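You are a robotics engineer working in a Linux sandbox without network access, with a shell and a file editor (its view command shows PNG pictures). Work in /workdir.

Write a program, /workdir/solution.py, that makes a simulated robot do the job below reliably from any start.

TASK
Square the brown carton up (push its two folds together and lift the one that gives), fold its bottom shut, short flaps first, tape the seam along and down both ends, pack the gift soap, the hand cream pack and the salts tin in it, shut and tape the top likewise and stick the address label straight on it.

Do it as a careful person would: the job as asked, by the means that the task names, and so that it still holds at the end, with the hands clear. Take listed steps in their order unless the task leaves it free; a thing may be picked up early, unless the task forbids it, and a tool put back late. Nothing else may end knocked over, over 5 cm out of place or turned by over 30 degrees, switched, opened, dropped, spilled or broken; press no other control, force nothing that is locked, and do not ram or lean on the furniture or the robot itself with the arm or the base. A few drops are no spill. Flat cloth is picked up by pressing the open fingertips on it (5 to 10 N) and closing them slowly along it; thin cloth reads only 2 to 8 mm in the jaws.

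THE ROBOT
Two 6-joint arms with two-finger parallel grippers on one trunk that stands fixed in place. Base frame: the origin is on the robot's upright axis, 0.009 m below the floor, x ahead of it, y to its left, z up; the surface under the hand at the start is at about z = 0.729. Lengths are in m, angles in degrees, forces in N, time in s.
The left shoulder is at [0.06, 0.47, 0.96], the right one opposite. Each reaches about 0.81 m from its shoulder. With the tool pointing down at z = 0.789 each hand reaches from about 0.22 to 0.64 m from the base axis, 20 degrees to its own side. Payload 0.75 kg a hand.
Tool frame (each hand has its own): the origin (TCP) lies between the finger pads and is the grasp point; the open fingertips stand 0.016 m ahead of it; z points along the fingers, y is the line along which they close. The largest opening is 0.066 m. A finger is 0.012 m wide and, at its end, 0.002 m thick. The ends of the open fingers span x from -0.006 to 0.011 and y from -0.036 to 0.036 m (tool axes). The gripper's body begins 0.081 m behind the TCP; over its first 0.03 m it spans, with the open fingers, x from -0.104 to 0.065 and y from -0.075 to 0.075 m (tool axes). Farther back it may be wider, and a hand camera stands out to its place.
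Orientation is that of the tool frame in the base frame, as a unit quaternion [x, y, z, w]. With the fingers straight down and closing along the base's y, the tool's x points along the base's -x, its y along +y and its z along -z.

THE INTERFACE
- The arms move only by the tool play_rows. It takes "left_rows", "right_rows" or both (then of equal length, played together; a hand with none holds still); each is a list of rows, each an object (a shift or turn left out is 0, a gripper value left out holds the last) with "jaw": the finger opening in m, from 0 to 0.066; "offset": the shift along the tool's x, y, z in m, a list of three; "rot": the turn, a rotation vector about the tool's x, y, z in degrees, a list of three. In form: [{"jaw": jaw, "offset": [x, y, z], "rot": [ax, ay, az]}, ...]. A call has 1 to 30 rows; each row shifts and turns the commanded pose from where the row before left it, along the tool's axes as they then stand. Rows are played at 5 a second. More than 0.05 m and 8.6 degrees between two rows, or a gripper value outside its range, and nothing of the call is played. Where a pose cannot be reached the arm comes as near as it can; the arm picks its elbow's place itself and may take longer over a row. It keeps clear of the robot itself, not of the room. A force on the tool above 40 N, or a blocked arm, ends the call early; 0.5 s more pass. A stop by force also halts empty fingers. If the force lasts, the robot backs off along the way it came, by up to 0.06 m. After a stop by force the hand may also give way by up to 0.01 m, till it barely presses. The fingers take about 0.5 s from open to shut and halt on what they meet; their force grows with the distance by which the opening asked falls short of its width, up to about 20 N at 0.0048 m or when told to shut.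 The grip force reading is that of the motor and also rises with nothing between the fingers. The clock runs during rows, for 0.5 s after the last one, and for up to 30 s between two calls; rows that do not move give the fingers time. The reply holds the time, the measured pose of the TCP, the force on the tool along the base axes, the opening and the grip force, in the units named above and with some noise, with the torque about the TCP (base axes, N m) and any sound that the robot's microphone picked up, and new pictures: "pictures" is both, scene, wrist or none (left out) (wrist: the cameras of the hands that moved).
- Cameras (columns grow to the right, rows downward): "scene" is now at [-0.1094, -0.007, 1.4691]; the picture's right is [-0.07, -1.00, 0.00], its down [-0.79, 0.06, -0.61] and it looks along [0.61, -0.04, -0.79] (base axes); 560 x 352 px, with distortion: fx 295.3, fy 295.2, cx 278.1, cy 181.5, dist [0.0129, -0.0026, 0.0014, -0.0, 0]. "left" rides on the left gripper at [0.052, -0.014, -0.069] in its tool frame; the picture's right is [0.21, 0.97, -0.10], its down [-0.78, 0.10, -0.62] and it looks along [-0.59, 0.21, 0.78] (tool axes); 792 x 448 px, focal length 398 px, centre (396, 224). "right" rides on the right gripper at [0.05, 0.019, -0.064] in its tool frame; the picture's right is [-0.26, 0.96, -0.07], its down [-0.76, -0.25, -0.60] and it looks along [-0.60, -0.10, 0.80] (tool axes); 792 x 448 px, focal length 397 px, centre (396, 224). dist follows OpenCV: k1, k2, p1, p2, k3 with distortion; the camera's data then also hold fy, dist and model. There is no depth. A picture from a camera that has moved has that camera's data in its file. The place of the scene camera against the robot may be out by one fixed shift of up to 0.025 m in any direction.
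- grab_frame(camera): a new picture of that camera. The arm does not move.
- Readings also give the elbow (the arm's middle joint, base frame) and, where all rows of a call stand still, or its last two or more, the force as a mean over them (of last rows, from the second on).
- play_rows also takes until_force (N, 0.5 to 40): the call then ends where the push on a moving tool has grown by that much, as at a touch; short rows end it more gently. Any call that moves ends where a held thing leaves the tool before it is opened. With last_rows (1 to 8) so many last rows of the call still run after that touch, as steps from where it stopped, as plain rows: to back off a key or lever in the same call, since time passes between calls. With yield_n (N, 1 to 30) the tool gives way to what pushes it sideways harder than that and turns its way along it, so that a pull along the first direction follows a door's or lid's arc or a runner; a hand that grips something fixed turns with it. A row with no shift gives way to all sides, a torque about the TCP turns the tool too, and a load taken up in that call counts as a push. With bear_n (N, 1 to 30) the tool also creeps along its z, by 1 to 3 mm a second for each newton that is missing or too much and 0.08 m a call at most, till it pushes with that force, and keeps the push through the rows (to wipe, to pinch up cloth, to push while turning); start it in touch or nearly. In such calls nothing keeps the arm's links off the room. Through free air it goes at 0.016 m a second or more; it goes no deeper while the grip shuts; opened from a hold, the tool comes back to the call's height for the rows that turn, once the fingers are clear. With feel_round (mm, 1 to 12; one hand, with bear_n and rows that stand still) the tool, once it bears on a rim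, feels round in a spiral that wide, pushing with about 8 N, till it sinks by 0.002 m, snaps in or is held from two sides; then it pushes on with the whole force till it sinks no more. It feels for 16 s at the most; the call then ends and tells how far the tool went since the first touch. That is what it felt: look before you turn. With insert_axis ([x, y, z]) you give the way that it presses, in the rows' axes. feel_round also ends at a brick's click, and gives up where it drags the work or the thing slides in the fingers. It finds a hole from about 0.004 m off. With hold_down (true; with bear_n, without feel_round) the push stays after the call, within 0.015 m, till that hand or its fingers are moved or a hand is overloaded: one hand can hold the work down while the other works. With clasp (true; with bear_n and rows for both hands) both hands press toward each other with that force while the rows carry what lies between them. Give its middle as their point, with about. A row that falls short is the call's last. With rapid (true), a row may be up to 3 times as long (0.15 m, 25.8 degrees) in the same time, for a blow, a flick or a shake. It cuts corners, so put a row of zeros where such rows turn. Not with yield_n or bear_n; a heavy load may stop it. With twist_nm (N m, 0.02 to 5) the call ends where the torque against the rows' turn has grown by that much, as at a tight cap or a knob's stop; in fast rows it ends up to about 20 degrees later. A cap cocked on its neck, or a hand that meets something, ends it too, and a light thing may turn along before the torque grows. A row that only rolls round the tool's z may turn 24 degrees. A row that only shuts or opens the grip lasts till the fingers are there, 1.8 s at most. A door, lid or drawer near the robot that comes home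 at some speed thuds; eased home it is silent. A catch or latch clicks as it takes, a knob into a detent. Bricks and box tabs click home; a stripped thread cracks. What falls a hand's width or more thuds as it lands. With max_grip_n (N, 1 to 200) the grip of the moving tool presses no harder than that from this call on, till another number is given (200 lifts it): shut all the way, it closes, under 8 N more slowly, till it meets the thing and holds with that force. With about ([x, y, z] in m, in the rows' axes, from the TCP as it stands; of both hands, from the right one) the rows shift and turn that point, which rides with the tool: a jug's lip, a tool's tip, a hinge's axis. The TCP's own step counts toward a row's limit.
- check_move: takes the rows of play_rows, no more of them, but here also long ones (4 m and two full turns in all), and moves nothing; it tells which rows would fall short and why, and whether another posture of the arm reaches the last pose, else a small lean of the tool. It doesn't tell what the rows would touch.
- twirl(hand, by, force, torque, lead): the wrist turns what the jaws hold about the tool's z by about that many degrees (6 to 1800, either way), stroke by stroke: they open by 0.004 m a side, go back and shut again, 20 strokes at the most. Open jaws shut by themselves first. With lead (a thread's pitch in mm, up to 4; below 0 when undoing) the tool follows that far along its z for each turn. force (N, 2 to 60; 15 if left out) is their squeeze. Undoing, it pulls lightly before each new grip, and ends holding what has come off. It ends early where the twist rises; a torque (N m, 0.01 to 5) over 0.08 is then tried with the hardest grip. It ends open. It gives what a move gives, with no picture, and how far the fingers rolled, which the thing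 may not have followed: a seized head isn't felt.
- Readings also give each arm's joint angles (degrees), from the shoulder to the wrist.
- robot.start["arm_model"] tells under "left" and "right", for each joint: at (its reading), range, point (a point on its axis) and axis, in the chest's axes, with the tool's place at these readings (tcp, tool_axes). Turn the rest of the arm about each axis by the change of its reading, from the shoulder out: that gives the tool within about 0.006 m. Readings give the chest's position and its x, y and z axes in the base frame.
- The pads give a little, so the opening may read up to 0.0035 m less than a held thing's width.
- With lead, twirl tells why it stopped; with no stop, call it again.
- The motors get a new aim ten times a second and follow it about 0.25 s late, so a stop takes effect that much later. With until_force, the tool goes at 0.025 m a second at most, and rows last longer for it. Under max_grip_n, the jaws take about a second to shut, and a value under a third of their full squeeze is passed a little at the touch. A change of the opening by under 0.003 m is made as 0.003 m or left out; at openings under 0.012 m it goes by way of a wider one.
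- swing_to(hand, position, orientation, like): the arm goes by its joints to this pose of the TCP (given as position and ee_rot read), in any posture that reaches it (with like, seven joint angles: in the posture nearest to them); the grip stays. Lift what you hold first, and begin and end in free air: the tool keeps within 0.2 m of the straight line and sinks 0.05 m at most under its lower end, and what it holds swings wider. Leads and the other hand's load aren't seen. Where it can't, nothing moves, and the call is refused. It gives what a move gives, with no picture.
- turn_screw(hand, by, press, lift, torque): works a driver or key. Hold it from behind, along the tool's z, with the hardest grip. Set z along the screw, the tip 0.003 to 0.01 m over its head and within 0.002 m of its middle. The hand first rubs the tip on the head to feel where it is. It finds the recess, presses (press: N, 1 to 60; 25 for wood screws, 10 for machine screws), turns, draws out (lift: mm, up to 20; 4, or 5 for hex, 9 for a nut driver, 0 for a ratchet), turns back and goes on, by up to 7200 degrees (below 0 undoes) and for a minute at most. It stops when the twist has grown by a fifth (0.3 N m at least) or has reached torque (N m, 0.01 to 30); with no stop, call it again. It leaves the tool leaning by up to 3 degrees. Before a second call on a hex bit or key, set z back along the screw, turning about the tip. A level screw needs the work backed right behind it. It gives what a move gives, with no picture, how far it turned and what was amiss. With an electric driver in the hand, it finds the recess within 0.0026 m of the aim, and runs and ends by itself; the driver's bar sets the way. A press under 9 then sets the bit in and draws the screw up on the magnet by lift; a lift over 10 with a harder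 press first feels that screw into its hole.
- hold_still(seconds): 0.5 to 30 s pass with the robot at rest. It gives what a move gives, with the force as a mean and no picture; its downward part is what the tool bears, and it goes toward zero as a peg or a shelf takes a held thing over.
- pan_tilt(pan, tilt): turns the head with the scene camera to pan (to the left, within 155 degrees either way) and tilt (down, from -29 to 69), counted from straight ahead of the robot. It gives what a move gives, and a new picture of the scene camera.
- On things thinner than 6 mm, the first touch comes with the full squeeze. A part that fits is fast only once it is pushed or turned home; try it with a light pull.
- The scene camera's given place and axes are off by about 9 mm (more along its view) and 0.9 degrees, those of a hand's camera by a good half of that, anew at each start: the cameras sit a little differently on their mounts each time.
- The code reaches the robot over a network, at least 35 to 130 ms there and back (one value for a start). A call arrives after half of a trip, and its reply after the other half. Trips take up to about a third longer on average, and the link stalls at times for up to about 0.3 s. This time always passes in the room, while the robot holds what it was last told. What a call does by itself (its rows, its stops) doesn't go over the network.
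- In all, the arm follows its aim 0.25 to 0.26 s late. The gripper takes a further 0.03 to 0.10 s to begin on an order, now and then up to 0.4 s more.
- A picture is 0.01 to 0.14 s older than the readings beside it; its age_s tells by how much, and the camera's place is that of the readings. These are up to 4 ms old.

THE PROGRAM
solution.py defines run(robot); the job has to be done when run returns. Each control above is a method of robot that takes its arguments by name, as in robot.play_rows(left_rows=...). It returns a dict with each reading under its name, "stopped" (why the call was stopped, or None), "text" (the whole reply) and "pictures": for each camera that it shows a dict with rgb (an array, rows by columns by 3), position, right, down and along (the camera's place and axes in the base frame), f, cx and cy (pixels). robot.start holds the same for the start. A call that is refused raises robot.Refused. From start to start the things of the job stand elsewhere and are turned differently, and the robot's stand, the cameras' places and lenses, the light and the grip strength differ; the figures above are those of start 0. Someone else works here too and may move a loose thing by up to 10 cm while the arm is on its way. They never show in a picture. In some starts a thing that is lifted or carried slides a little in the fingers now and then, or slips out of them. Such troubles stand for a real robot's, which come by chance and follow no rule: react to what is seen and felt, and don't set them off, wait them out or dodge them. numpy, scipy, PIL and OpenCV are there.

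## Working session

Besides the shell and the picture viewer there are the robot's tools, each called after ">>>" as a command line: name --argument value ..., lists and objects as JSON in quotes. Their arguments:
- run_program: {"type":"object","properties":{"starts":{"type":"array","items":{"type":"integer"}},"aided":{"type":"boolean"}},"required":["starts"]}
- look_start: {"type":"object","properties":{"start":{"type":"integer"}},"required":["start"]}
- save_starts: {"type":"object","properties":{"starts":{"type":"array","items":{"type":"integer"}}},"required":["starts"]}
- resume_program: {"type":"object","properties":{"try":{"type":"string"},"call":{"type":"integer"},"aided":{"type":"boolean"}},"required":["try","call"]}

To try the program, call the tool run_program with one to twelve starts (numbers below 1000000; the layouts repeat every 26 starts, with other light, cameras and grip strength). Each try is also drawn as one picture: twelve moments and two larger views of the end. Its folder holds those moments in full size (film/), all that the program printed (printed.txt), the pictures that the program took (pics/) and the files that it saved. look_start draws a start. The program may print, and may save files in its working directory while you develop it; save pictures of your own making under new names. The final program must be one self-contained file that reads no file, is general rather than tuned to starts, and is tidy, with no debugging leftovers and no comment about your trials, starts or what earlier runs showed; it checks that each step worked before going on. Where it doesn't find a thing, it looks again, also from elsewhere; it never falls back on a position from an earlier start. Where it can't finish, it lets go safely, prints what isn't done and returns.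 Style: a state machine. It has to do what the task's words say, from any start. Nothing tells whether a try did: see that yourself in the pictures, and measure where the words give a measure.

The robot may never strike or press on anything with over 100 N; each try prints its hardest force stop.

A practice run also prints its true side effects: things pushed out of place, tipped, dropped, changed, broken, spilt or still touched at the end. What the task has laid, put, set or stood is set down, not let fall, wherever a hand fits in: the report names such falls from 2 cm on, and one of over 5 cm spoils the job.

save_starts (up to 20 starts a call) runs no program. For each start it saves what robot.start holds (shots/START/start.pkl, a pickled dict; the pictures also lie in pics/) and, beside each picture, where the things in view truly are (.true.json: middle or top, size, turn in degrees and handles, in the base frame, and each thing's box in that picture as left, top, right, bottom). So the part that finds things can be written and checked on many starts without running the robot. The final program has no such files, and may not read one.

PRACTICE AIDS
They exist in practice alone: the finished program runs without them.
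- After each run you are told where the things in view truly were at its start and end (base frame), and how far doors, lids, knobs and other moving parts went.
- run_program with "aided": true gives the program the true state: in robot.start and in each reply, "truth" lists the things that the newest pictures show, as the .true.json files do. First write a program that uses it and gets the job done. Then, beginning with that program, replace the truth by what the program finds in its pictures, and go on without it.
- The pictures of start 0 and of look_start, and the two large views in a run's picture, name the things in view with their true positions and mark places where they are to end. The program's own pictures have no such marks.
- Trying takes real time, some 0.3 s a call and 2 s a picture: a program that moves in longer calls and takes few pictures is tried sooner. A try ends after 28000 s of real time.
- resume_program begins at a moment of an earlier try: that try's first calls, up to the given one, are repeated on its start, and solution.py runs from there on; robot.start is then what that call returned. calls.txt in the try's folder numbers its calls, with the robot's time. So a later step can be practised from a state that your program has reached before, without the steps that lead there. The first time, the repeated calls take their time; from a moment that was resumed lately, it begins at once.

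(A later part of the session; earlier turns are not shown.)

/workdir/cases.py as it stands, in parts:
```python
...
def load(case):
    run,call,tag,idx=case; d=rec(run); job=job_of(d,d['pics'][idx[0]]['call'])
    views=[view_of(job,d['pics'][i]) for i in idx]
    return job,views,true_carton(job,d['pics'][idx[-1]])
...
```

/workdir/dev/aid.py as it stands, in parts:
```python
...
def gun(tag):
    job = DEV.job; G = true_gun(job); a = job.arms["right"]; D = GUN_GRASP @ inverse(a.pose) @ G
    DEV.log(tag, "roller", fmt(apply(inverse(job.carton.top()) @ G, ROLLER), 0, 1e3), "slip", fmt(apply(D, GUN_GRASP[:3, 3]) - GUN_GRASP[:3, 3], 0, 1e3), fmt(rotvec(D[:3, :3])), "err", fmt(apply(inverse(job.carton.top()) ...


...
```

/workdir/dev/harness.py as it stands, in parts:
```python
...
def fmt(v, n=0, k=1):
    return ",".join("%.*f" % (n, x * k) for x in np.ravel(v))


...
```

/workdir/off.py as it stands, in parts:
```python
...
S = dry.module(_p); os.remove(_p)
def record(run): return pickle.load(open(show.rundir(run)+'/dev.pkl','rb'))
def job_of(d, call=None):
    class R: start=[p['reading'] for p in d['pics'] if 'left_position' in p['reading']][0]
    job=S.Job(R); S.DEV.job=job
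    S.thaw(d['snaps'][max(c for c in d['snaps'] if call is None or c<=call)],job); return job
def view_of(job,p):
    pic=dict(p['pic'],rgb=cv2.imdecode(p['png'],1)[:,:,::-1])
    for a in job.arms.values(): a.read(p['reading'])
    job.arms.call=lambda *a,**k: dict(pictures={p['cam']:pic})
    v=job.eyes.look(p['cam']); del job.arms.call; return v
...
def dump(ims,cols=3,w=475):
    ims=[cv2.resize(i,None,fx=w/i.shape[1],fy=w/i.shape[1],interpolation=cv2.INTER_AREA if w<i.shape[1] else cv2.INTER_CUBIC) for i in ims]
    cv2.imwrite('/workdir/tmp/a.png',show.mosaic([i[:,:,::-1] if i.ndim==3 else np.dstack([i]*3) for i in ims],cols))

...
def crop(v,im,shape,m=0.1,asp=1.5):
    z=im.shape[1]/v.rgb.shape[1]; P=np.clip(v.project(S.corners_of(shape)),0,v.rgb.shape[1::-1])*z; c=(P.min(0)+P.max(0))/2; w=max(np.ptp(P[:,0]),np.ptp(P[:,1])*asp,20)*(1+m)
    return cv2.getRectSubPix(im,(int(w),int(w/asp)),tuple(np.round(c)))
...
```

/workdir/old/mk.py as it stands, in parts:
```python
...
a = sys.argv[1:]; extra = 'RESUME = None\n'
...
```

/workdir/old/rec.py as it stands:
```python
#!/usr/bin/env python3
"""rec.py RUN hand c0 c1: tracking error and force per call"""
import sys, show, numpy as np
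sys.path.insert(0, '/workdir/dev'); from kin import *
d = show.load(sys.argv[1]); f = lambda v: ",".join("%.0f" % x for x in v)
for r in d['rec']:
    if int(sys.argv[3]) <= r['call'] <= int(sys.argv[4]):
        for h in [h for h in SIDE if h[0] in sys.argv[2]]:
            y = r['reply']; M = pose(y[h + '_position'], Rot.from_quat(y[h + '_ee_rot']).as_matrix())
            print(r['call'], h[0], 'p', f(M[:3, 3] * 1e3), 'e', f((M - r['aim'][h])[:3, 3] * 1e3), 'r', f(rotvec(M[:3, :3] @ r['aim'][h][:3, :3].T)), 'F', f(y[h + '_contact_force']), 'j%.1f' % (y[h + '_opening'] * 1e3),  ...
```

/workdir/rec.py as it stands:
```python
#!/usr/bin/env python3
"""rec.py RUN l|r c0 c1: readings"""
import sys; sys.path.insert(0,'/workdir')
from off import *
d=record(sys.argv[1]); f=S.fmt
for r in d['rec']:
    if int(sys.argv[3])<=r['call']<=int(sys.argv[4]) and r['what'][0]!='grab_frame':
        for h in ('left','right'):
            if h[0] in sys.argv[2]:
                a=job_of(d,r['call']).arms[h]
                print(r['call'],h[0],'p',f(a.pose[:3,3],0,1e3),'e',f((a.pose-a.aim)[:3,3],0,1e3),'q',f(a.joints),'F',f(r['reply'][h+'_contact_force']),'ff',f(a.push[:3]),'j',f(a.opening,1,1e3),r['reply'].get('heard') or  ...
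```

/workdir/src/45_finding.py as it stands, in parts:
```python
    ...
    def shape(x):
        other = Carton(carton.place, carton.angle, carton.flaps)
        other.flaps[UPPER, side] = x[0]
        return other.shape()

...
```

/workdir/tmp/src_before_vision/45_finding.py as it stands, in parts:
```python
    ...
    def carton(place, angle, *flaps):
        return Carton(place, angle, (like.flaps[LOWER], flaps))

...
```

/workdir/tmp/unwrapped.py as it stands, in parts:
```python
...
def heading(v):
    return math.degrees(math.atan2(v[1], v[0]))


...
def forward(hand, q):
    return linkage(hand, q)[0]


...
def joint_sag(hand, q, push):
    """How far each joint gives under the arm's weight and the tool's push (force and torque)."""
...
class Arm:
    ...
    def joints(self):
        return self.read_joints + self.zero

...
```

```bash
cd /workdir && cat src/40_things.py && ./py - <<'P' 2>&1 | cut -c1-200 | head -70
from off import *
import glob
for dn in sorted(glob.glob('runs/084_start*')+glob.glob('runs/090_start*')):
    d=pickle.load(open(dn+'/dev.pkl','rb'))
    R=[r for r in d['rec'] if r['state'] in('take_gun','return_gun') and r['what'][0]=='play_rows' and r['what'][1].get('right_rows') in (2,3) and r['reply']['right_position'][2]<0.79 and len(r['what'][1])==1]
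    o=[]
    for r in R:
        j=job_of(d,r['call']); a=j.arms['right']
        if (r['state']=='take_gun')==(a.jaw==0) and abs(a.aim[2,2])<0.9: o.append('%s %s y%.0f q4 %.0f'%(r['state'][0],S.fmt(j.gun[:2,3],0,1e3),S.heading(j.gun[:,0]),a.joints[3]))
    print(dn.split('start')[1],' | '.join(o[:4]))
    if len(o)>8: print('\n'.join(' | '.join(o[k:k+6]) for k in range(4,len(o),6)))
P
```

```text
# ---------------------------------------------------------------- the things

LONG, SHORT, TALL, FLAP, CARD, SLOT = 0.22, 0.15, 0.101, 0.0755, 0.0035, 0.003
FAR, LEFT, NEAR, RIGHT = range(4)
LOWER, UPPER = range(2)
SOAP, CREAM, TIN = "gift soap", "hand cream pack", "salts tin"
USUAL_SIZE = {SOAP: (0.084, 0.052, 0.032), CREAM: (0.1, 0.036, 0.034), TIN: (0.052, 0.052, 0.045)}
HUE = {SOAP: (278, 55), CREAM: (52, 22), TIN: (175, 55), "gun": (0, 28)}
BOARD_SIZE, TRAY_SIZE, LABEL_SIZE = vec(0.33, 0.27, 0.008), vec(0.16, 0.26, 0.012), vec(0.114, 0.076, 0.0005)
GUN_ON_BOARD, LABEL_ON_BOARD = pose((-0.002, 0.075, 0.033)), pose((0.0055, -0.07, 0.079))
# In the tape gun's frame, x points to its nose and y toward the roll.
ROLLER, ROLLER_RADIUS = vec(0.141, -0.050, 0), 0.0123
ROLL, ROLL_RADIUS = vec(0.036, 0.009, 0), 0.0543
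HANDLE, HANDLE_SIZE, HANDLE_ROUNDING = vec(-0.0875, -0.018, 0), vec(0.129, 0.0216, 0.032), 0.0048


class Block:
    """A thing that stands level, as the box round it."""

    def __init__(self, place, size, lying=False):
        self.place, self.size, self.lying = place, vec(*size), lying

    @property
    def middle(self):
        return self.place[:3, 3]

    def gap(self, points):
        """How far the nearest of the points is from it, seen from above; below zero within it."""
        beyond = np.abs(apply(inverse(self.place), np.atleast_2d(points)))[:, :2] - self.size[:2] / 2
        return (np.linalg.norm(np.maximum(beyond, 0), axis=1) + np.minimum(beyond.max(1), 0)).min()


class Carton:
    """The carton's walls and flaps. Its x runs along the long walls and its z along the tube."""

    def __init__(self, place, angle, flaps=np.zeros((2, 4))):
        self.place, self.angle = place, angle
        self.flaps = np.array(flaps, float)  # how far each is folded in, by end and side

    @property
    def middle(self):
        return self.place[:3, 3]

    @property
    def upright(self):
        return self.place[2, 2] > 0.5

    @property
    def shut(self):
        return self.flaps[UPPER, [LEFT, RIGHT]].min() > 65

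    def sheared(self, angle, corner):
        """The carton at another angle, with its first crease at a given place."""
        other = Carton(self.place, angle, self.flaps)
        return Carton(shifted(self.place, corner - other.corners()[0]), angle, self.flaps)

    def resting_on(self, height):
        return Carton(shifted(self.place, (height - corners_of(self.shape())[:, 2].min()) * EZ), self.angle, self.flaps)

    def corners(self):
        """The creases between the walls, half way along the tube; side k runs from corner k to the next."""
        across = SHORT / 2 * level(180 - self.angle)
        return apply(self.place, [a * LONG / 2 * EX + b * across for a, b in ((1, -1), (1, 1), (-1, 1), (-1, -1))])

    def hinge(self, side, end=UPPER):
        """The frame of a flap's hinge: x inward, z out of the tube."""
        a, b = self.corners()[[side, (side + 1) % 4]]
        inward, out = unit(np.cross(self.place[:3, 2], b - a)), self.place[:3, 2] * (2 * end - 1)
        height = TALL / 2 - CARD * (side in (NEAR, FAR))
        return pose((a + b) / 2 + height * out, np.column_stack([inward, np.cross(out, inward), out]))

    def top(self):
        """The frame of the shut upper face."""
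        return self.place @ pose((0, 0, TALL / 2 + CARD / 2))

    def shape(self):
        parts = []
        for side in range(4):
            half = (SHORT, LONG)[side % 2] / 2
            hinges = [self.hinge(side, end) for end in (LOWER, UPPER)]
            parts.append(slab(hinges[UPPER], (-CARD, 0), (-half, half), (-np.linalg.norm((hinges[UPPER] - hinges[LOWER])[:3, 3]), 0)))
            parts += [slab(hinge @ pose(R=turn(EY, fold)), (-CARD, 0), (SLOT - half, half - SLOT), (0, FLAP)) for hinge, fold in zip(hinges, self.flaps[:, side])]
        return parts


104 t 428,-308 y-6 q4 -118 | r 428,-308 y-6 q4 -126 | t 427,-308 y-6 q4 -120 | r 427,-308 y-6 q4 -133
105 t 434,-307 y2 q4 -138 | r 434,-307 y2 q4 -152 | t 433,-307 y2 q4 -140 | r 433,-307 y2 q4 -150
106 t 426,-362 y0 q4 -153 | r 426,-362 y0 q4 -162 | t 427,-363 y1 q4 -155 | r 427,-363 y1 q4 -167
107 t 418,-266 y6 q4 -133 | r 418,-266 y6 q4 -147 | t 417,-267 y5 q4 -133 | r 417,-267 y5 q4 -145
108 t 483,-221 y-2 q4 -101 | r 483,-221 y-2 q4 -127 | t 482,-219 y-1 q4 -103 | r 482,-219 y-1 q4 -127
109 t 440,-290 y-6 q4 -118 | r 440,-290 y-6 q4 -127 | t 437,-288 y-5 q4 -118 | r 437,-288 y-5 q4 -135
110 t 466,-279 y2 q4 -131 | r 466,-279 y2 q4 -143 | t 466,-279 y3 q4 -131 | r 466,-279 y3 q4 -149
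111 t 531,-292 y5 q4 -138 | r 531,-292 y5 q4 -152 | t 530,-292 y5 q4 -137 | r 530,-292 y5 q4 -155
112 t 434,-292 y-6 q4 -118 | r 434,-292 y-6 q4 -130 | t 435,-292 y-6 q4 -117 | r 435,-292 y-6 q4 -128
113 t 515,-260 y-1 q4 -112 | r 515,-260 y-1 q4 -140 | t 517,-259 y-1 q4 -112 | r 517,-259 y-1 q4 -142
114 t 501,-325 y-15 q4 -104 | r 501,-325 y-15 q4 -122 | t 499,-324 y-14 q4 -107 | r 499,-324 y-14 q4 -127
115 t 452,-250 y11 q4 -140 | r 452,-250 y11 q4 -151 | t 452,-251 y11 q4 -140 | r 452,-251 y11 q4 -150
116 t 461,-334 y-4 q4 -134 | r 461,-334 y-4 q4 -150 | t 463,-334 y-2 q4 -141 | r 463,-334 y-2 q4 -158
117 t 414,-354 y-11 q4 -128 | r 418,-354 y-11 q4 -139 | t 415,-356 y-8 q4 -134 | r 415,-356 y-8 q4 -146
t 416,-354 y-8 q4 -133 | r 421,-354 y-8 q4 -144 | t 419,-355 y-7 q4 -137 | r 419,-355 y-7 q4 -148 | t 420,-353 y-5 q4 -138 | r 420,-353 y-5 q4 -153
t 419,-353 y-5 q4 -139 | r 419,-353 y-5 q4 -153 | t 419,-352 y-4 q4 -140 | r 419,-352 y-4 q4 -152 | t 418,-350 y-3 q4 -141 | r 418,-350 y-3 q4 -152
t 415,-351 y-2 q4 -143 | r 415,-351 y-2 q4 -155 | t 413,-347 y3 q4 -153 | r 413,-347 y3 q4 -164 | t 411,-343 y5 q4 -157 | r 417,-343 y5 q4 -166
t 416,-345 y7 q4 -160 | r 416,-345 y7 q4 -173 | t 416,-347 y8 q4 -164 | r 418,-347 y8 q4 -169 | t 417,-347 y8 q4 -165 | r 417,-347 y8 q4 -174
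t 415,-346 y9 q4 -165 | r 415,-346 y9 q4 -174 | t 415,-347 y10 q4 -168 | r 415,-347 y10 q4 -175 | t 412,-346 y11 q4 -170 | r 413,-346 y11 q4 4
118 t 570,-220 y5 q4 -95 | r 570,-220 y5 q4 -137 | t 572,-218 y7 q4 -97 | r 572,-218 y7 q4 -141
119 t 522,-264 y-5 q4 -100 | r 522,-264 y-5 q4 -118 | t 525,-263 y-4 q4 -100 | t 492,-295 y1 q4 -127
120 t 396,-279 y-5 q4 -114 | r 411,-279 y-5 q4 -126 | t 413,-277 y-4 q4 -115 | r 413,-277 y-4 q4 -126
121 t 457,-250 y4 q4 -124 | r 457,-250 y4 q4 -140 | t 456,-249 y4 q4 -125 | r 456,-249 y4 q4 -147
122 t 483,-293 y-4 q4 -118 | r 483,-293 y-4 q4 -142 | t 483,-294 y-3 q4 -119 | r 483,-294 y-3 q4 -140
123 t 436,-275 y10 q4 -144 | r 436,-275 y10 q4 -157 | t 439,-275 y12 q4 -150 | r 439,-275 y12 q4 -155
124 t 471,-306 y3 q4 -144 | r 471,-306 y3 q4 -161 | t 473,-307 y3 q4 -143 | r 473,-307 y3 q4 -162
125 t 460,-269 y-1 q4 -119 | r 460,-269 y-1 q4 -138 | t 461,-270 y1 q4 -121 | r 461,-270 y1 q4 -138
126 t 468,-308 y5 q4 -147 | r 468,-308 y5 q4 -156 | t 469,-308 y6 q4 -150 | r 469,-308 y6 q4 -162
127 t 413,-321 y-10 q4 -121 | r 415,-320 y-10 q4 -134 | t 416,-318 y-9 q4 -119 | r 417,-320 y-10 q4 -131
```

```bash
cd /workdir && ./lg 90:119 150 | tail -42
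```

```text
441 == check_goods t=704
443 inside salts tin 0.49
443 inside gift soap 0.64
443 inside hand cream pack 0.88
443 == fold_short_flaps t=709
469  l p 335,65,835 e -1.8,0.7,3.8 r -0,-0,0 F -3,7,6 j65.9
469  r p 475,-137,818 e 0.1,1.5,1.2 r 0,0,-0 F 4,2,-2 j65.5
476  l p 336,64,835 e -0.2,-0.6,3.6 r -0,-1,0 F -2,3,6 j65.9
476  r p 442,-91,831 e 2.9,-1.4,-0.1 r 0,-0,-0 F 3,2,7 j65.9
483 == fold_long_flaps t=793
509  l p 375,53,843 e -1.6,0.1,8.5 r -1,-0,-0 F -2,3,10 j65.9
509  r p 326,-52,843 e 3.7,-1.0,1.6 r -0,-0,-0 F -2,-1,5 j40.0
517  l p 375,52,841 e -1.5,-0.3,6.1 r -0,-0,-0 F 2,-1,10 j65.9
517  r p 369,-70,836 e 2.2,-0.3,1.4 r 1,-0,-0 F -5,-5,8 j65.9
517 == hold_shut t=849
521  l p 319,24,854 e 2.4,3.0,1.9 r 0,-1,-0 F -2,4,6 j55.1
521  r p 369,-70,834 e 2.1,-0.5,-0.6 r 0,-0,-0 F -4,-4,5 j65.9
522 == take_gun t=860
536  r p 489,-278,764 e 0.6,0.1,1.0 r 0,-0,0 F -6,-4,6 j51.5
539 STOPPED stopped in row 7 (right hand): the held thing left the tool; the commanded pose is now the measured one
539 TROUBLE take_gun:1588 move:346 play:331 Trouble('stopped in row 7 (right hand): the held thing left the tool; the commanded pose is now the meas
543 == take_gun t=887
551 == take_gun t=898
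565  r p 456,-313,765 e -0.2,0.9,1.4 r 0,-0,-0 F -5,-4,6 j51.8
570 == tape t=920
658 heard snap
666 == return_gun t=998
670 down 2
671 down 2
672 down 2
673 down 3
674 down 3
677 == check_tape t=1017
686 bare 0.0000
686 == take_label t=1035
692 settled r p 448,-477,827 e -0.1,-0.5,1.3 r -0,0,-0 F -6,3,5 j29.9
696 == bring_label t=1058
702 settle r p 324,-60,899 e 0.7,-0.8,1.9 r 0,0,-0 F -2,-4,7 j0.0
703 settled r p 323,-60,897 e -0.1,-0.9,0.3 r -0,-0,-0 F -2,-6,7 j0.0
703 == lay_label t=1071
718 == press_label t=1101
776 == tidy_up t=1177
```

```bash
cd /workdir && ./rec.py 90:119 l 519 666 | awk 'NR<6 || NR%5==0' | cut -c1-110; ./rec.py 90:119 r 590 666 | cut -c1-110; echo;  ./rec.py 90:119 r 235 312 | cut -c1-110
```

```text
519 l p 330,55,924 e -1,2,2 q 51,13,108,32,29,-49 F 9,-11,-3 ff 0,0,0 j 55.1  
520 l p 320,24,859 e 3,3,7 q 55,23,107,42,18,-58 F -6,10,8 ff 0,0,0 j 54.7  
521 l p 319,24,854 e 2,3,2 q 55,24,107,43,18,-59 F -2,4,6 ff 0,0,-10 j 55.1  
522 l p 319,24,854 e 2,3,2 q 55,24,107,43,18,-59 F -2,4,7 ff 0,0,-10 j 55.1  
523 l p 319,24,854 e 2,3,2 q 55,24,107,43,18,-59 F -3,4,7 ff 0,0,-10 j 55.1  
537 l p 319,24,854 e 2,3,2 q 55,24,107,43,18,-59 F -3,4,6 ff 0,0,-10 j 55.1  
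542 l p 319,24,854 e 0,0,0 q 55,24,107,43,18,-59 F 0,-0,2 ff 0,0,0 j 55.1  
552 l p 319,24,854 e 0,-0,0 q 55,24,107,43,18,-59 F -1,0,1 ff 0,0,0 j 55.1  
566 l p 319,24,854 e 0,-0,0 q 55,24,107,43,18,-59 F -1,1,2 ff 0,0,0 j 55.1  
575 l p 319,24,859 e 0,-0,6 q 55,23,108,43,18,-59 F 2,-3,2 ff 0,0,-10 j 55.1  
588 l p 318,24,859 e -0,0,5 q 55,23,108,43,18,-59 F 2,-3,2 ff 0,0,-10 j 55.1 rip 
603 l p 318,24,859 e -0,0,5 q 55,23,108,43,19,-59 F 2,-4,2 ff 0,0,-10 j 55.1  
618 l p 317,25,858 e -1,1,4 q 55,23,108,42,19,-59 F 1,-2,2 ff 0,0,-10 j 55.1 rip 
625 l p 393,59,854 e 4,1,5 q 34,39,87,60,61,-114 F 5,-2,14 ff 0,0,-14 j 55.1 rip 
640 l p 393,59,854 e 4,1,5 q 34,39,87,60,61,-114 F 4,-3,15 ff 0,0,-14 j 55.1  
655 l p 393,59,854 e 4,1,5 q 34,39,87,60,61,-114 F 6,-2,14 ff 0,0,-14 j 55.1 rip 
666 l p 390,107,915 e 0,-1,6 q 29,28,93,56,67,-113 F 13,-7,-4 ff 0,0,0 j 65.9  
591 r p 502,-65,988 e -6,7,-3 q 37,23,86,38,29,-59 F 7,1,-14 ff -5,2,6 j 22.0 rip 
594 r p 501,-66,997 e -6,8,-3 q 37,22,85,37,30,-58 F 7,2,-14 ff -5,2,6 j 22.0  
597 r p 501,-68,1006 e -6,7,-3 q 36,21,84,36,32,-56 F 7,1,-13 ff -5,2,6 j 22.3 rip 
600 r p 511,-77,1031 e 0,0,-6 q 35,20,81,31,35,-52 F 3,3,-12 ff 0,0,4 j 22.0  
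603 r p 492,-60,1035 e 2,-1,-4 q 38,20,80,27,37,-47 F 4,2,-10 ff 0,0,4 j 22.0  
606 r p 489,-58,1036 e 1,-0,-3 q 39,20,80,26,37,-44 F 8,4,-7 ff 0,0,4 j 22.0  
609 r p 491,-58,1034 e -2,0,4 q 38,20,79,27,38,-46 F -9,-7,2 ff -0,0,-4 j 22.0 rip 
612 r p 471,-50,1033 e 1,-2,3 q 41,19,82,25,36,-42 F 12,9,5 ff -0,0,-4 j 22.0 rip 
615 r p 435,-32,1032 e 2,-3,2 q 46,16,87,20,32,-35 F 10,8,6 ff -0,0,-4 j 22.0 rip 
618 r p 398,-12,1032 e 2,-2,2 q 51,14,89,13,30,-25 F 9,9,6 ff -0,0,-4 j 22.0 rip 
621 r p 399,-12,1032 e 2,-2,2 q 51,14,89,13,30,-25 F 11,8,6 ff -0,0,-4 j 22.0  
622 r p 398,-12,1032 e 2,-2,2 q 51,14,89,13,30,-25 F 10,8,4 ff -0,0,-4 j 22.0  
623 r p 398,-12,1032 e 2,-2,2 q 51,14,89,13,30,-25 F 9,9,5 ff -0,0,-4 j 22.0  
624 r p 398,-12,1032 e 2,-2,2 q 51,14,89,13,30,-25 F 9,8,4 ff -0,0,-4 j 22.0 rip 
625 r p 320,25,1026 e 1,-1,5 q 69,13,94,-41,29,19 F 0,-1,8 ff -0,0,-4 j 22.0 rip 
628 r p 244,60,997 e 1,-1,2 q 85,21,93,-71,46,42 F 0,-11,4 ff -0,0,-4 j 22.0 rip 
631 r p 204,80,981 e 0,-1,-0 q 91,27,89,-75,55,44 F 3,-11,3 ff -0,0,-4 j 22.0 rip, rip 
634 r p 180,94,970 e 1,-1,-0 q 95,32,84,-77,60,44 F 3,-13,3 ff -0,0,-4 j 22.3 rip 
637 r p 147,108,977 e -0,1,5 q 99,35,78,-75,64,43 F 4,-15,-2 ff 0,0,4 j 22.0  
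640 r p 152,100,950 e -0,1,5 q 98,35,85,-81,61,50 F -2,1,2 ff 0,0,4 j 22.0  
643 r p 156,94,943 e -1,0,-3 q 98,35,87,-81,61,50 F -9,18,-10 ff 4,-2,4 j 22.0  
646 r p 159,92,946 e 2,-1,-2 q 98,34,87,-81,61,49 F -8,19,-10 ff 6,-3,4 j 22.3 rip 
649 r p 159,92,945 e 3,0,5 q 98,34,87,-82,61,49 F -6,2,1 ff 6,-3,4 j 22.3  
652 r p 160,91,932 e 4,-0,5 q 98,35,88,-83,61,51 F -5,2,1 ff 6,-3,4 j 22.3 rip 
655 r p 160,90,923 e 4,-1,5 q 97,36,88,-84,61,53 F -5,1,1 ff 6,-3,4 j 22.3 rip 
658 r p 188,79,944 e 6,-1,-4 q 92,28,93,-78,50,53 F -5,18,-12 ff 5,-2,4 j 22.3 snap 
661 r p 183,82,960 e 1,1,-4 q 91,25,93,-72,46,52 F -1,5,-12 ff 0,0,4 j 22.7  
664 r p 123,-40,1030 e 1,3,-1 q 105,4,113,-72,64,54 F -2,14,-8 ff 0,0,4 j 22.0  
665 r p 124,-40,1030 e 1,3,-1 q 105,4,113,-72,64,54 F -2,13,-8 ff 0,0,4 j 22.0  
666 r p 294,-186,1074 e -0,1,-1 q 54,-27,128,-13,28,-12 F 1,4,-10 ff 0,0,4 j 22.0  

237 r p 510,-62,1048 e -2,3,-3 q 36,22,75,28,40,-48 F 14,5,-4 ff -6,2,4 j 22.0 rip 
240 r p 509,-61,1062 e -3,5,-2 q 37,22,72,27,43,-46 F 9,2,-12 ff -6,2,6 j 22.0 rip 
243 r p 508,-61,1071 e -4,5,-2 q 37,21,71,26,44,-45 F 8,1,-12 ff -6,2,6 j 22.0  
246 r p 507,-62,1081 e -4,5,-2 q 37,21,69,26,46,-44 F 8,1,-12 ff -6,2,6 j 22.0 rip 
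249 r p 515,-69,1114 e 0,-1,3 q 36,21,63,23,51,-42 F -13,-10,-10 ff 0,0,4 j 22.0  
252 r p 493,-53,1105 e 2,1,-2 q 38,20,66,22,49,-40 F 18,14,0 ff 0,0,4 j 22.0  
255 r p 495,-56,1102 e 2,1,0 q 38,20,67,23,49,-39 F 8,6,8 ff -0,0,-4 j 22.0 rip 
258 r p 472,-48,1102 e 2,-3,0 q 41,18,71,21,48,-37 F 14,11,7 ff -0,0,-4 j 22.0 rip 
261 r p 435,-28,1102 e 2,-2,-1 q 46,15,75,17,45,-31 F 12,9,7 ff -0,0,-4 j 22.0 rip, rip 
264 r p 397,-11,1101 e 1,-1,-1 q 51,12,78,12,43,-23 F 11,11,7 ff -0,0,-4 j 22.0 rip 
267 r p 397,-11,1101 e 1,-1,-1 q 51,12,78,12,43,-23 F 10,11,6 ff -0,0,-4 j 22.0  
268 r p 397,-11,1101 e 1,-1,-1 q 51,12,78,12,43,-23 F 11,11,6 ff -0,0,-4 j 22.0  
269 r p 397,-11,1101 e 1,-1,-1 q 51,12,78,12,43,-23 F 10,11,6 ff -0,0,-4 j 22.0  
270 r p 397,-11,1101 e 1,-1,-1 q 51,12,78,12,43,-23 F 10,10,6 ff -0,0,-4 j 22.0  
271 r p 319,22,1096 e 0,-2,1 q 68,9,86,-27,38,6 F 4,7,4 ff -0,0,-4 j 22.0 rip, rip 
274 r p 247,55,1070 e 0,-2,0 q 84,15,88,-62,48,29 F 2,-1,6 ff -0,0,-4 j 22.0 rip 
277 r p 207,72,1056 e -0,-2,0 q 91,20,85,-69,56,33 F 1,-13,1 ff -0,0,-4 j 22.0 rip 
280 r p 182,84,1045 e 1,-2,-0 q 95,24,83,-73,61,34 F 3,-14,1 ff -0,0,-4 j 22.0 rip 
283 r p 149,97,1052 e -1,-2,5 q 99,27,78,-72,65,33 F 4,-15,-4 ff 0,0,4 j 22.0  
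286 r p 154,95,1026 e 1,-1,7 q 98,27,82,-75,63,37 F -1,2,0 ff 0,0,4 j 22.0  
289 r p 155,92,1020 e -2,0,-0 q 98,27,83,-75,62,37 F -7,19,-9 ff 4,-2,4 j 22.0  
292 r p 159,89,1022 e 2,-1,0 q 98,27,83,-76,63,37 F -8,20,-7 ff 6,-3,4 j 22.3  
295 r p 160,88,1019 e 4,-1,5 q 98,27,84,-76,62,38 F -7,8,-2 ff 6,-3,4 j 22.3 rip 
298 r p 161,86,1011 e 5,-2,8 q 97,27,86,-77,62,40 F -7,4,2 ff 6,-3,4 j 22.7  
301 r p 161,85,1003 e 5,-3,9 q 97,28,86,-78,62,41 F -6,2,2 ff 6,-3,4 j 22.3  
304 r p 188,75,1021 e 7,-1,-1 q 92,21,88,-69,53,39 F -6,20,-8 ff 6,-2,4 j 22.7 rip, snap 
307 r p 184,78,1036 e 3,0,-2 q 91,19,87,-60,50,36 F -1,4,-11 ff 0,0,4 j 22.3  
310 r p 126,-46,1107 e 2,1,2 q 104,-3,105,-64,68,38 F -2,14,-5 ff 0,0,4 j 22.3  
311 r p 126,-47,1107 e 2,0,2 q 104,-3,105,-64,68,38 F -2,14,-4 ff 0,0,4 j 22.3  
312 r p 301,-188,1149 e 3,-0,-0 q 50,-27,112,-2,44,-25 F 1,2,-10 ff 0,0,4 j 22.0  
```

```bash
cd /workdir && ./py - <<'P'
from off import *
d=record('90:119')
P=[p for p in d['pics'] if p['tag']=='check_tape'][6:]
print([(p['call'],p['cam']) for p in P])
ims=[]
for p in [P[0],P[1],P[5]]+[q for q in d['pics'] if q['tag']=='press_label' and q['cam']=='right'][-1:]:
    job=job_of(d,p['call']); v=view_of(job,p)
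    ims.append(crop(v,cv2.resize(v.rgb,None,fx=2,fy=2,interpolation=cv2.INTER_CUBIC),job.carton.shape()))
dump(ims,2,600)
P
```

```text
[(679, 'left'), (680, 'right'), (681, 'scene'), (682, 'left'), (683, 'scene'), (685, 'right')]
```

View /workdir/tmp/a.png

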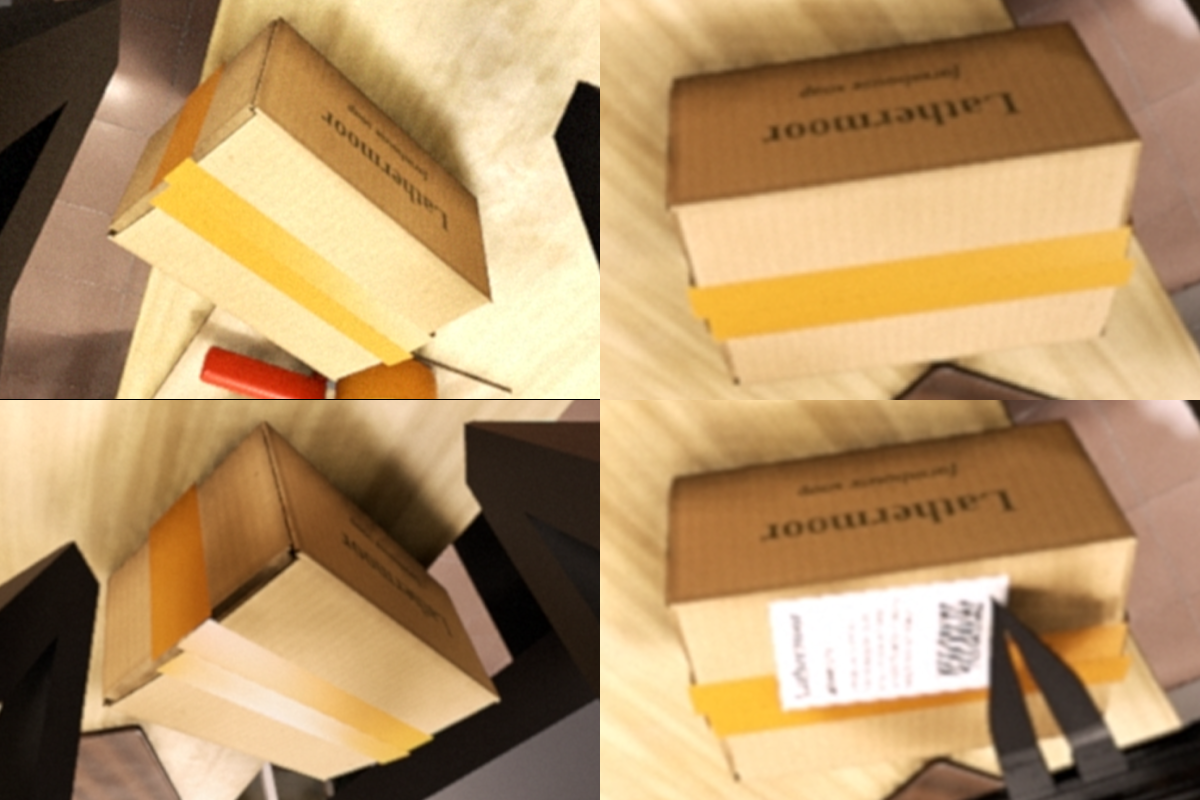

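```bash
cd /workdir && ./rec.py 90:119 r 537 545 400 | cut -c1-400; ./rec.py 90:119 l 537 545 | cut -c1-110;  ./rec.py 90:119 l 570 573 | cut -c1-110; grep -l STOPPED runs/0[6-9]*/log.txt | while read f; do echo $f $(grep STOPPED $f | cut -c1-90 | tr '\n' ';'); done | cut -c1-260
```

```text
537 r p 490,-278,764 e 1,0,1 q 34,33,117,-100,24,-48 F -9,-4,6 ff 0,0,0 j 22.0  
538 r p 487,-280,788 e -1,-2,-5 q 34,29,118,-89,23,-61 F 7,5,-15 ff 0,0,4 j 22.0  
539 r p 491,-278,902 e 3,1,-91 q 34,13,115,-55,29,-98 F 0,-1,0 ff 0,0,4 j 0.0  stopped in row 7 (right hand): the held thing left the tool; the commanded pose is now the measured one
540 r p 491,-278,902 e 0,0,0 q 34,13,115,-55,29,-98 F -1,-2,1 ff 0,0,0 j 0.0  
541 r p 491,-277,902 e 0,0,0 q 34,13,115,-55,29,-98 F 1,1,1 ff 0,0,0 j 15.1  
542 r p 492,-277,969 e 0,1,7 q 34,6,110,-42,36,-114 F 2,0,-7 ff 0,0,0 j 15.1  
543 r p 491,-276,971 e -0,1,-1 q 34,6,109,-40,38,-116 F 2,1,-8 ff 0,0,0 j 15.1  
544 r p 303,-304,1051 e 0,-1,-0 q 31,-13,106,5,86,-46 F 1,1,-7 ff 0,0,0 j 65.9  
537 l p 319,24,854 e 2,3,2 q 55,24,107,43,18,-59 F -3,4,6 ff 0,0,-10 j 55.1  
538 l p 319,24,854 e 2,3,2 q 55,24,107,43,18,-59 F -2,2,8 ff 0,0,-10 j 55.1  
539 l p 319,24,854 e 2,3,2 q 55,24,107,43,18,-59 F -1,-0,2 ff 0,0,-10 j 55.1  
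540 l p 319,24,854 e 0,0,0 q 55,24,107,43,18,-59 F -1,-1,2 ff 0,0,0 j 55.1  
541 l p 319,24,854 e 0,0,0 q 55,24,107,43,18,-59 F 0,-0,2 ff 0,0,0 j 55.1  
542 l p 319,24,854 e 0,0,0 q 55,24,107,43,18,-59 F 0,-0,2 ff 0,0,0 j 55.1  
543 l p 319,24,854 e 0,0,0 q 55,24,107,43,18,-59 F -0,-0,2 ff 0,0,0 j 55.1  
544 l p 319,24,854 e 0,0,0 q 55,24,107,43,18,-59 F 0,-1,2 ff 0,0,0 j 55.1  
571 l p 319,24,859 e 0,-0,6 q 55,23,108,43,18,-59 F 2,-4,1 ff 0,0,-10 j 55.1  
572 l p 319,24,859 e 0,-0,6 q 55,23,108,43,18,-59 F 2,-4,1 ff 0,0,-10 j 55.1  
runs/062_start1/log.txt [281] STOPPED stopped in row 3 (right hand): the force on the tool passed its limit at 40 ;
runs/067_start1/log.txt [435] STOPPED stopped in row 4 (left hand): the force on the tool passed its limit at 40 N;
runs/074_start0/log.txt [221] STOPPED stopped in row 12 (right hand): the force on the tool passed its limit at 40;
runs/077_start4/log.txt [613] STOPPED stopped in row 5 (right hand): the held thing left the tool; the commanded p;
runs/081_start15/log.txt [531] STOPPED stopped in row 6 (left hand): the held thing left the tool; the commanded po;
runs/081_start55/log.txt [643] STOPPED stopped in row 3 (right hand): the force on the tool passed its limit at 40 ;[671] STOPPED stopped in row 7 (right hand): the held thing left the tool; the commanded p;
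runs/081_start58/log.txt [261] STOPPED stopped in row 6 (right hand): the held thing left the tool; the commanded p;[564] STOPPED stopped in row 3 (right hand): the held thing left the tool; the commanded p;
runs/090_start119/log.txt [539] STOPPED stopped in row 7 (right hand): the held thing left the tool; the commanded p;
runs/090_start120/log.txt [418] STOPPED stopped in row 8 (left hand): the held thing left the tool; the commanded po;
```

```bash
cd /workdir && ./py - <<'P' 2>&1 | cut -c1-200 | head -70
from off import *
def show(run,h,calls):
    d=record(run)
    for r in d['rec']:
        if r['call'] in calls and r['what'][0]!='grab_frame':
            a=job_of(d,r['call']).arms[h]
            print(run,h[0],r['call'],r['what'][0][:5],'cmd-read',S.fmt((a.command-a.read_pose)[:3,3],1,1e3),'read',S.fmt(a.read_pose[:3,3],1,1e3),'F',S.fmt(r['reply'][h+'_contact_force']),'push',S.fmt(a.push[:3]),'sag',S.fmt((S.forward(h,a.read_joints+S.joint_sag(h,a.read_joints,np.zeros(6)))-S.forward(h,a.read_joints))[:3,3],1,1e3))
show('90:119','left',[520,521,539,540,544,566,571,572,621,622,623,624])
show('90:119','right',[538,539,540,541,542,543,544])
show('90:120','left',range(416,426))
P
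```

```text
90:119 l 520 play_ cmd-read -0.2,-8.3,2.1 read 311.3,26.4,854.1 F -6,10,8 push 0,0,0 sag -2.7,3.7,-11.5
90:119 l 521 play_ cmd-read -4.7,-1.6,-7.5 read 310.5,26.6,848.9 F -2,4,6 push 0,0,-10 sag -2.7,3.8,-11.5
90:119 l 539 play_ cmd-read -4.5,-1.6,-7.1 read 310.3,26.6,848.5 F -1,-0,2 push 0,0,-10 sag -2.7,3.8,-11.5
90:119 l 540 hold_ cmd-read 0.0,0.0,0.0 read 310.3,26.6,848.5 F -1,-1,2 push 0,0,0 sag -2.7,3.8,-11.5
90:119 l 544 play_ cmd-read -0.1,0.0,-0.1 read 310.4,26.6,848.6 F 0,-1,2 push 0,0,0 sag -2.7,3.8,-11.5
90:119 l 566 play_ cmd-read -0.1,0.1,-0.1 read 310.4,26.5,848.6 F -1,1,2 push 0,0,0 sag -2.7,3.8,-11.5
90:119 l 571 play_ cmd-read -3.9,4.5,-7.3 read 310.6,26.4,854.1 F 2,-4,1 push 0,0,-10 sag -2.7,3.7,-11.5
90:119 l 572 play_ cmd-read -3.9,4.3,-7.2 read 310.6,26.6,854.0 F 2,-4,1 push 0,0,-10 sag -2.7,3.7,-11.5
90:119 l 621 play_ cmd-read 3.1,-3.0,11.5 read 311.6,25.2,875.0 F 1,-1,-8 push 0,0,0 sag -2.5,3.4,-11.6
90:119 l 622 play_ cmd-read 1.7,-0.4,-2.5 read 381.8,60.0,877.5 F -11,6,2 push 0,0,0 sag -2.9,2.8,-12.9
90:119 l 623 play_ cmd-read -0.6,1.6,-6.3 read 382.6,58.6,858.4 F 3,-2,4 push 0,0,0 sag -3.2,3.0,-12.9
90:119 l 624 play_ cmd-read -6.7,7.8,-20.8 read 383.2,62.4,850.4 F 1,0,14 push 0,0,-14 sag -3.4,3.1,-12.7
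90:119 r 538 play_ cmd-read 6.8,5.2,21.5 read 482.2,-276.5,784.8 F 7,5,-15 push 0,0,4 sag -4.3,-2.6,-9.2
90:119 r 539 play_ cmd-read 1.8,1.3,114.0 read 487.4,-274.5,898.6 F 0,-1,0 push 0,0,4 sag -2.9,-1.9,-9.7
90:119 r 540 hold_ cmd-read 0.0,0.0,-0.1 read 487.4,-274.5,898.7 F -1,-2,1 push 0,0,0 sag -2.9,-1.9,-9.7
90:119 r 541 play_ cmd-read -0.1,-0.5,-0.1 read 487.5,-274.0,898.7 F 1,1,1 push 0,0,0 sag -2.9,-1.9,-9.8
90:119 r 542 play_ cmd-read 2.3,0.4,10.0 read 488.6,-273.7,965.1 F 2,0,-7 push 0,0,0 sag -2.0,-1.2,-10.1
90:119 r 543 swing cmd-read 2.7,0.3,17.5 read 488.0,-273.7,967.6 F 2,1,-8 push 0,0,0 sag -2.0,-1.2,-10.2
90:119 r 544 play_ cmd-read -0.1,1.0,10.0 read 302.2,-306.1,1045.9 F 1,1,-7 push 0,0,0 sag -0.6,-0.5,-5.1
90:120 l 416 play_ cmd-read 3.2,0.1,1.2 read 409.7,351.6,752.2 F -7,3,5 push 0,0,0 sag -5.1,1.9,-7.1
90:120 l 417 play_ cmd-read 8.8,-4.1,13.9 read 408.0,354.7,839.8 F 1,0,-10 push 0,0,1 sag -3.7,1.3,-7.2
90:120 l 418 play_ cmd-read -11.2,-54.5,67.6 read 406.9,334.7,860.2 F 4,-1,1 push 0,0,1 sag -3.4,1.3,-7.3
90:120 l 419 hold_ cmd-read 0.0,0.0,0.0 read 406.9,334.7,860.2 F 4,-1,0 push 0,0,0 sag -3.4,1.3,-7.3
90:120 l 420 play_ cmd-read 0.0,0.0,0.0 read 406.9,334.7,860.2 F 4,-1,1 push 0,0,0 sag -3.4,1.3,-7.3
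90:120 l 421 play_ cmd-read 0.0,0.0,0.0 read 406.9,334.7,860.2 F 4,-2,1 push 0,0,0 sag -3.4,1.3,-7.3
90:120 l 422 swing cmd-read 0.0,0.0,0.0 read 406.9,334.7,860.2 F 4,-1,2 push 0,0,0 sag -3.4,1.3,-7.3
90:120 l 423 play_ cmd-read 0.0,0.0,0.0 read 406.9,334.7,860.2 F 4,-2,0 push 0,0,0 sag -3.4,1.3,-7.3
90:120 l 424 play_ cmd-read 2.5,-1.3,9.5 read 407.6,336.3,952.2 F 1,-1,-7 push 0,0,0 sag -1.9,0.7,-7.5
90:120 l 425 swing cmd-read 3.0,-1.6,13.8 read 406.8,336.7,957.9 F 1,-0,-7 push 0,0,0 sag -1.8,0.7,-7.5
```

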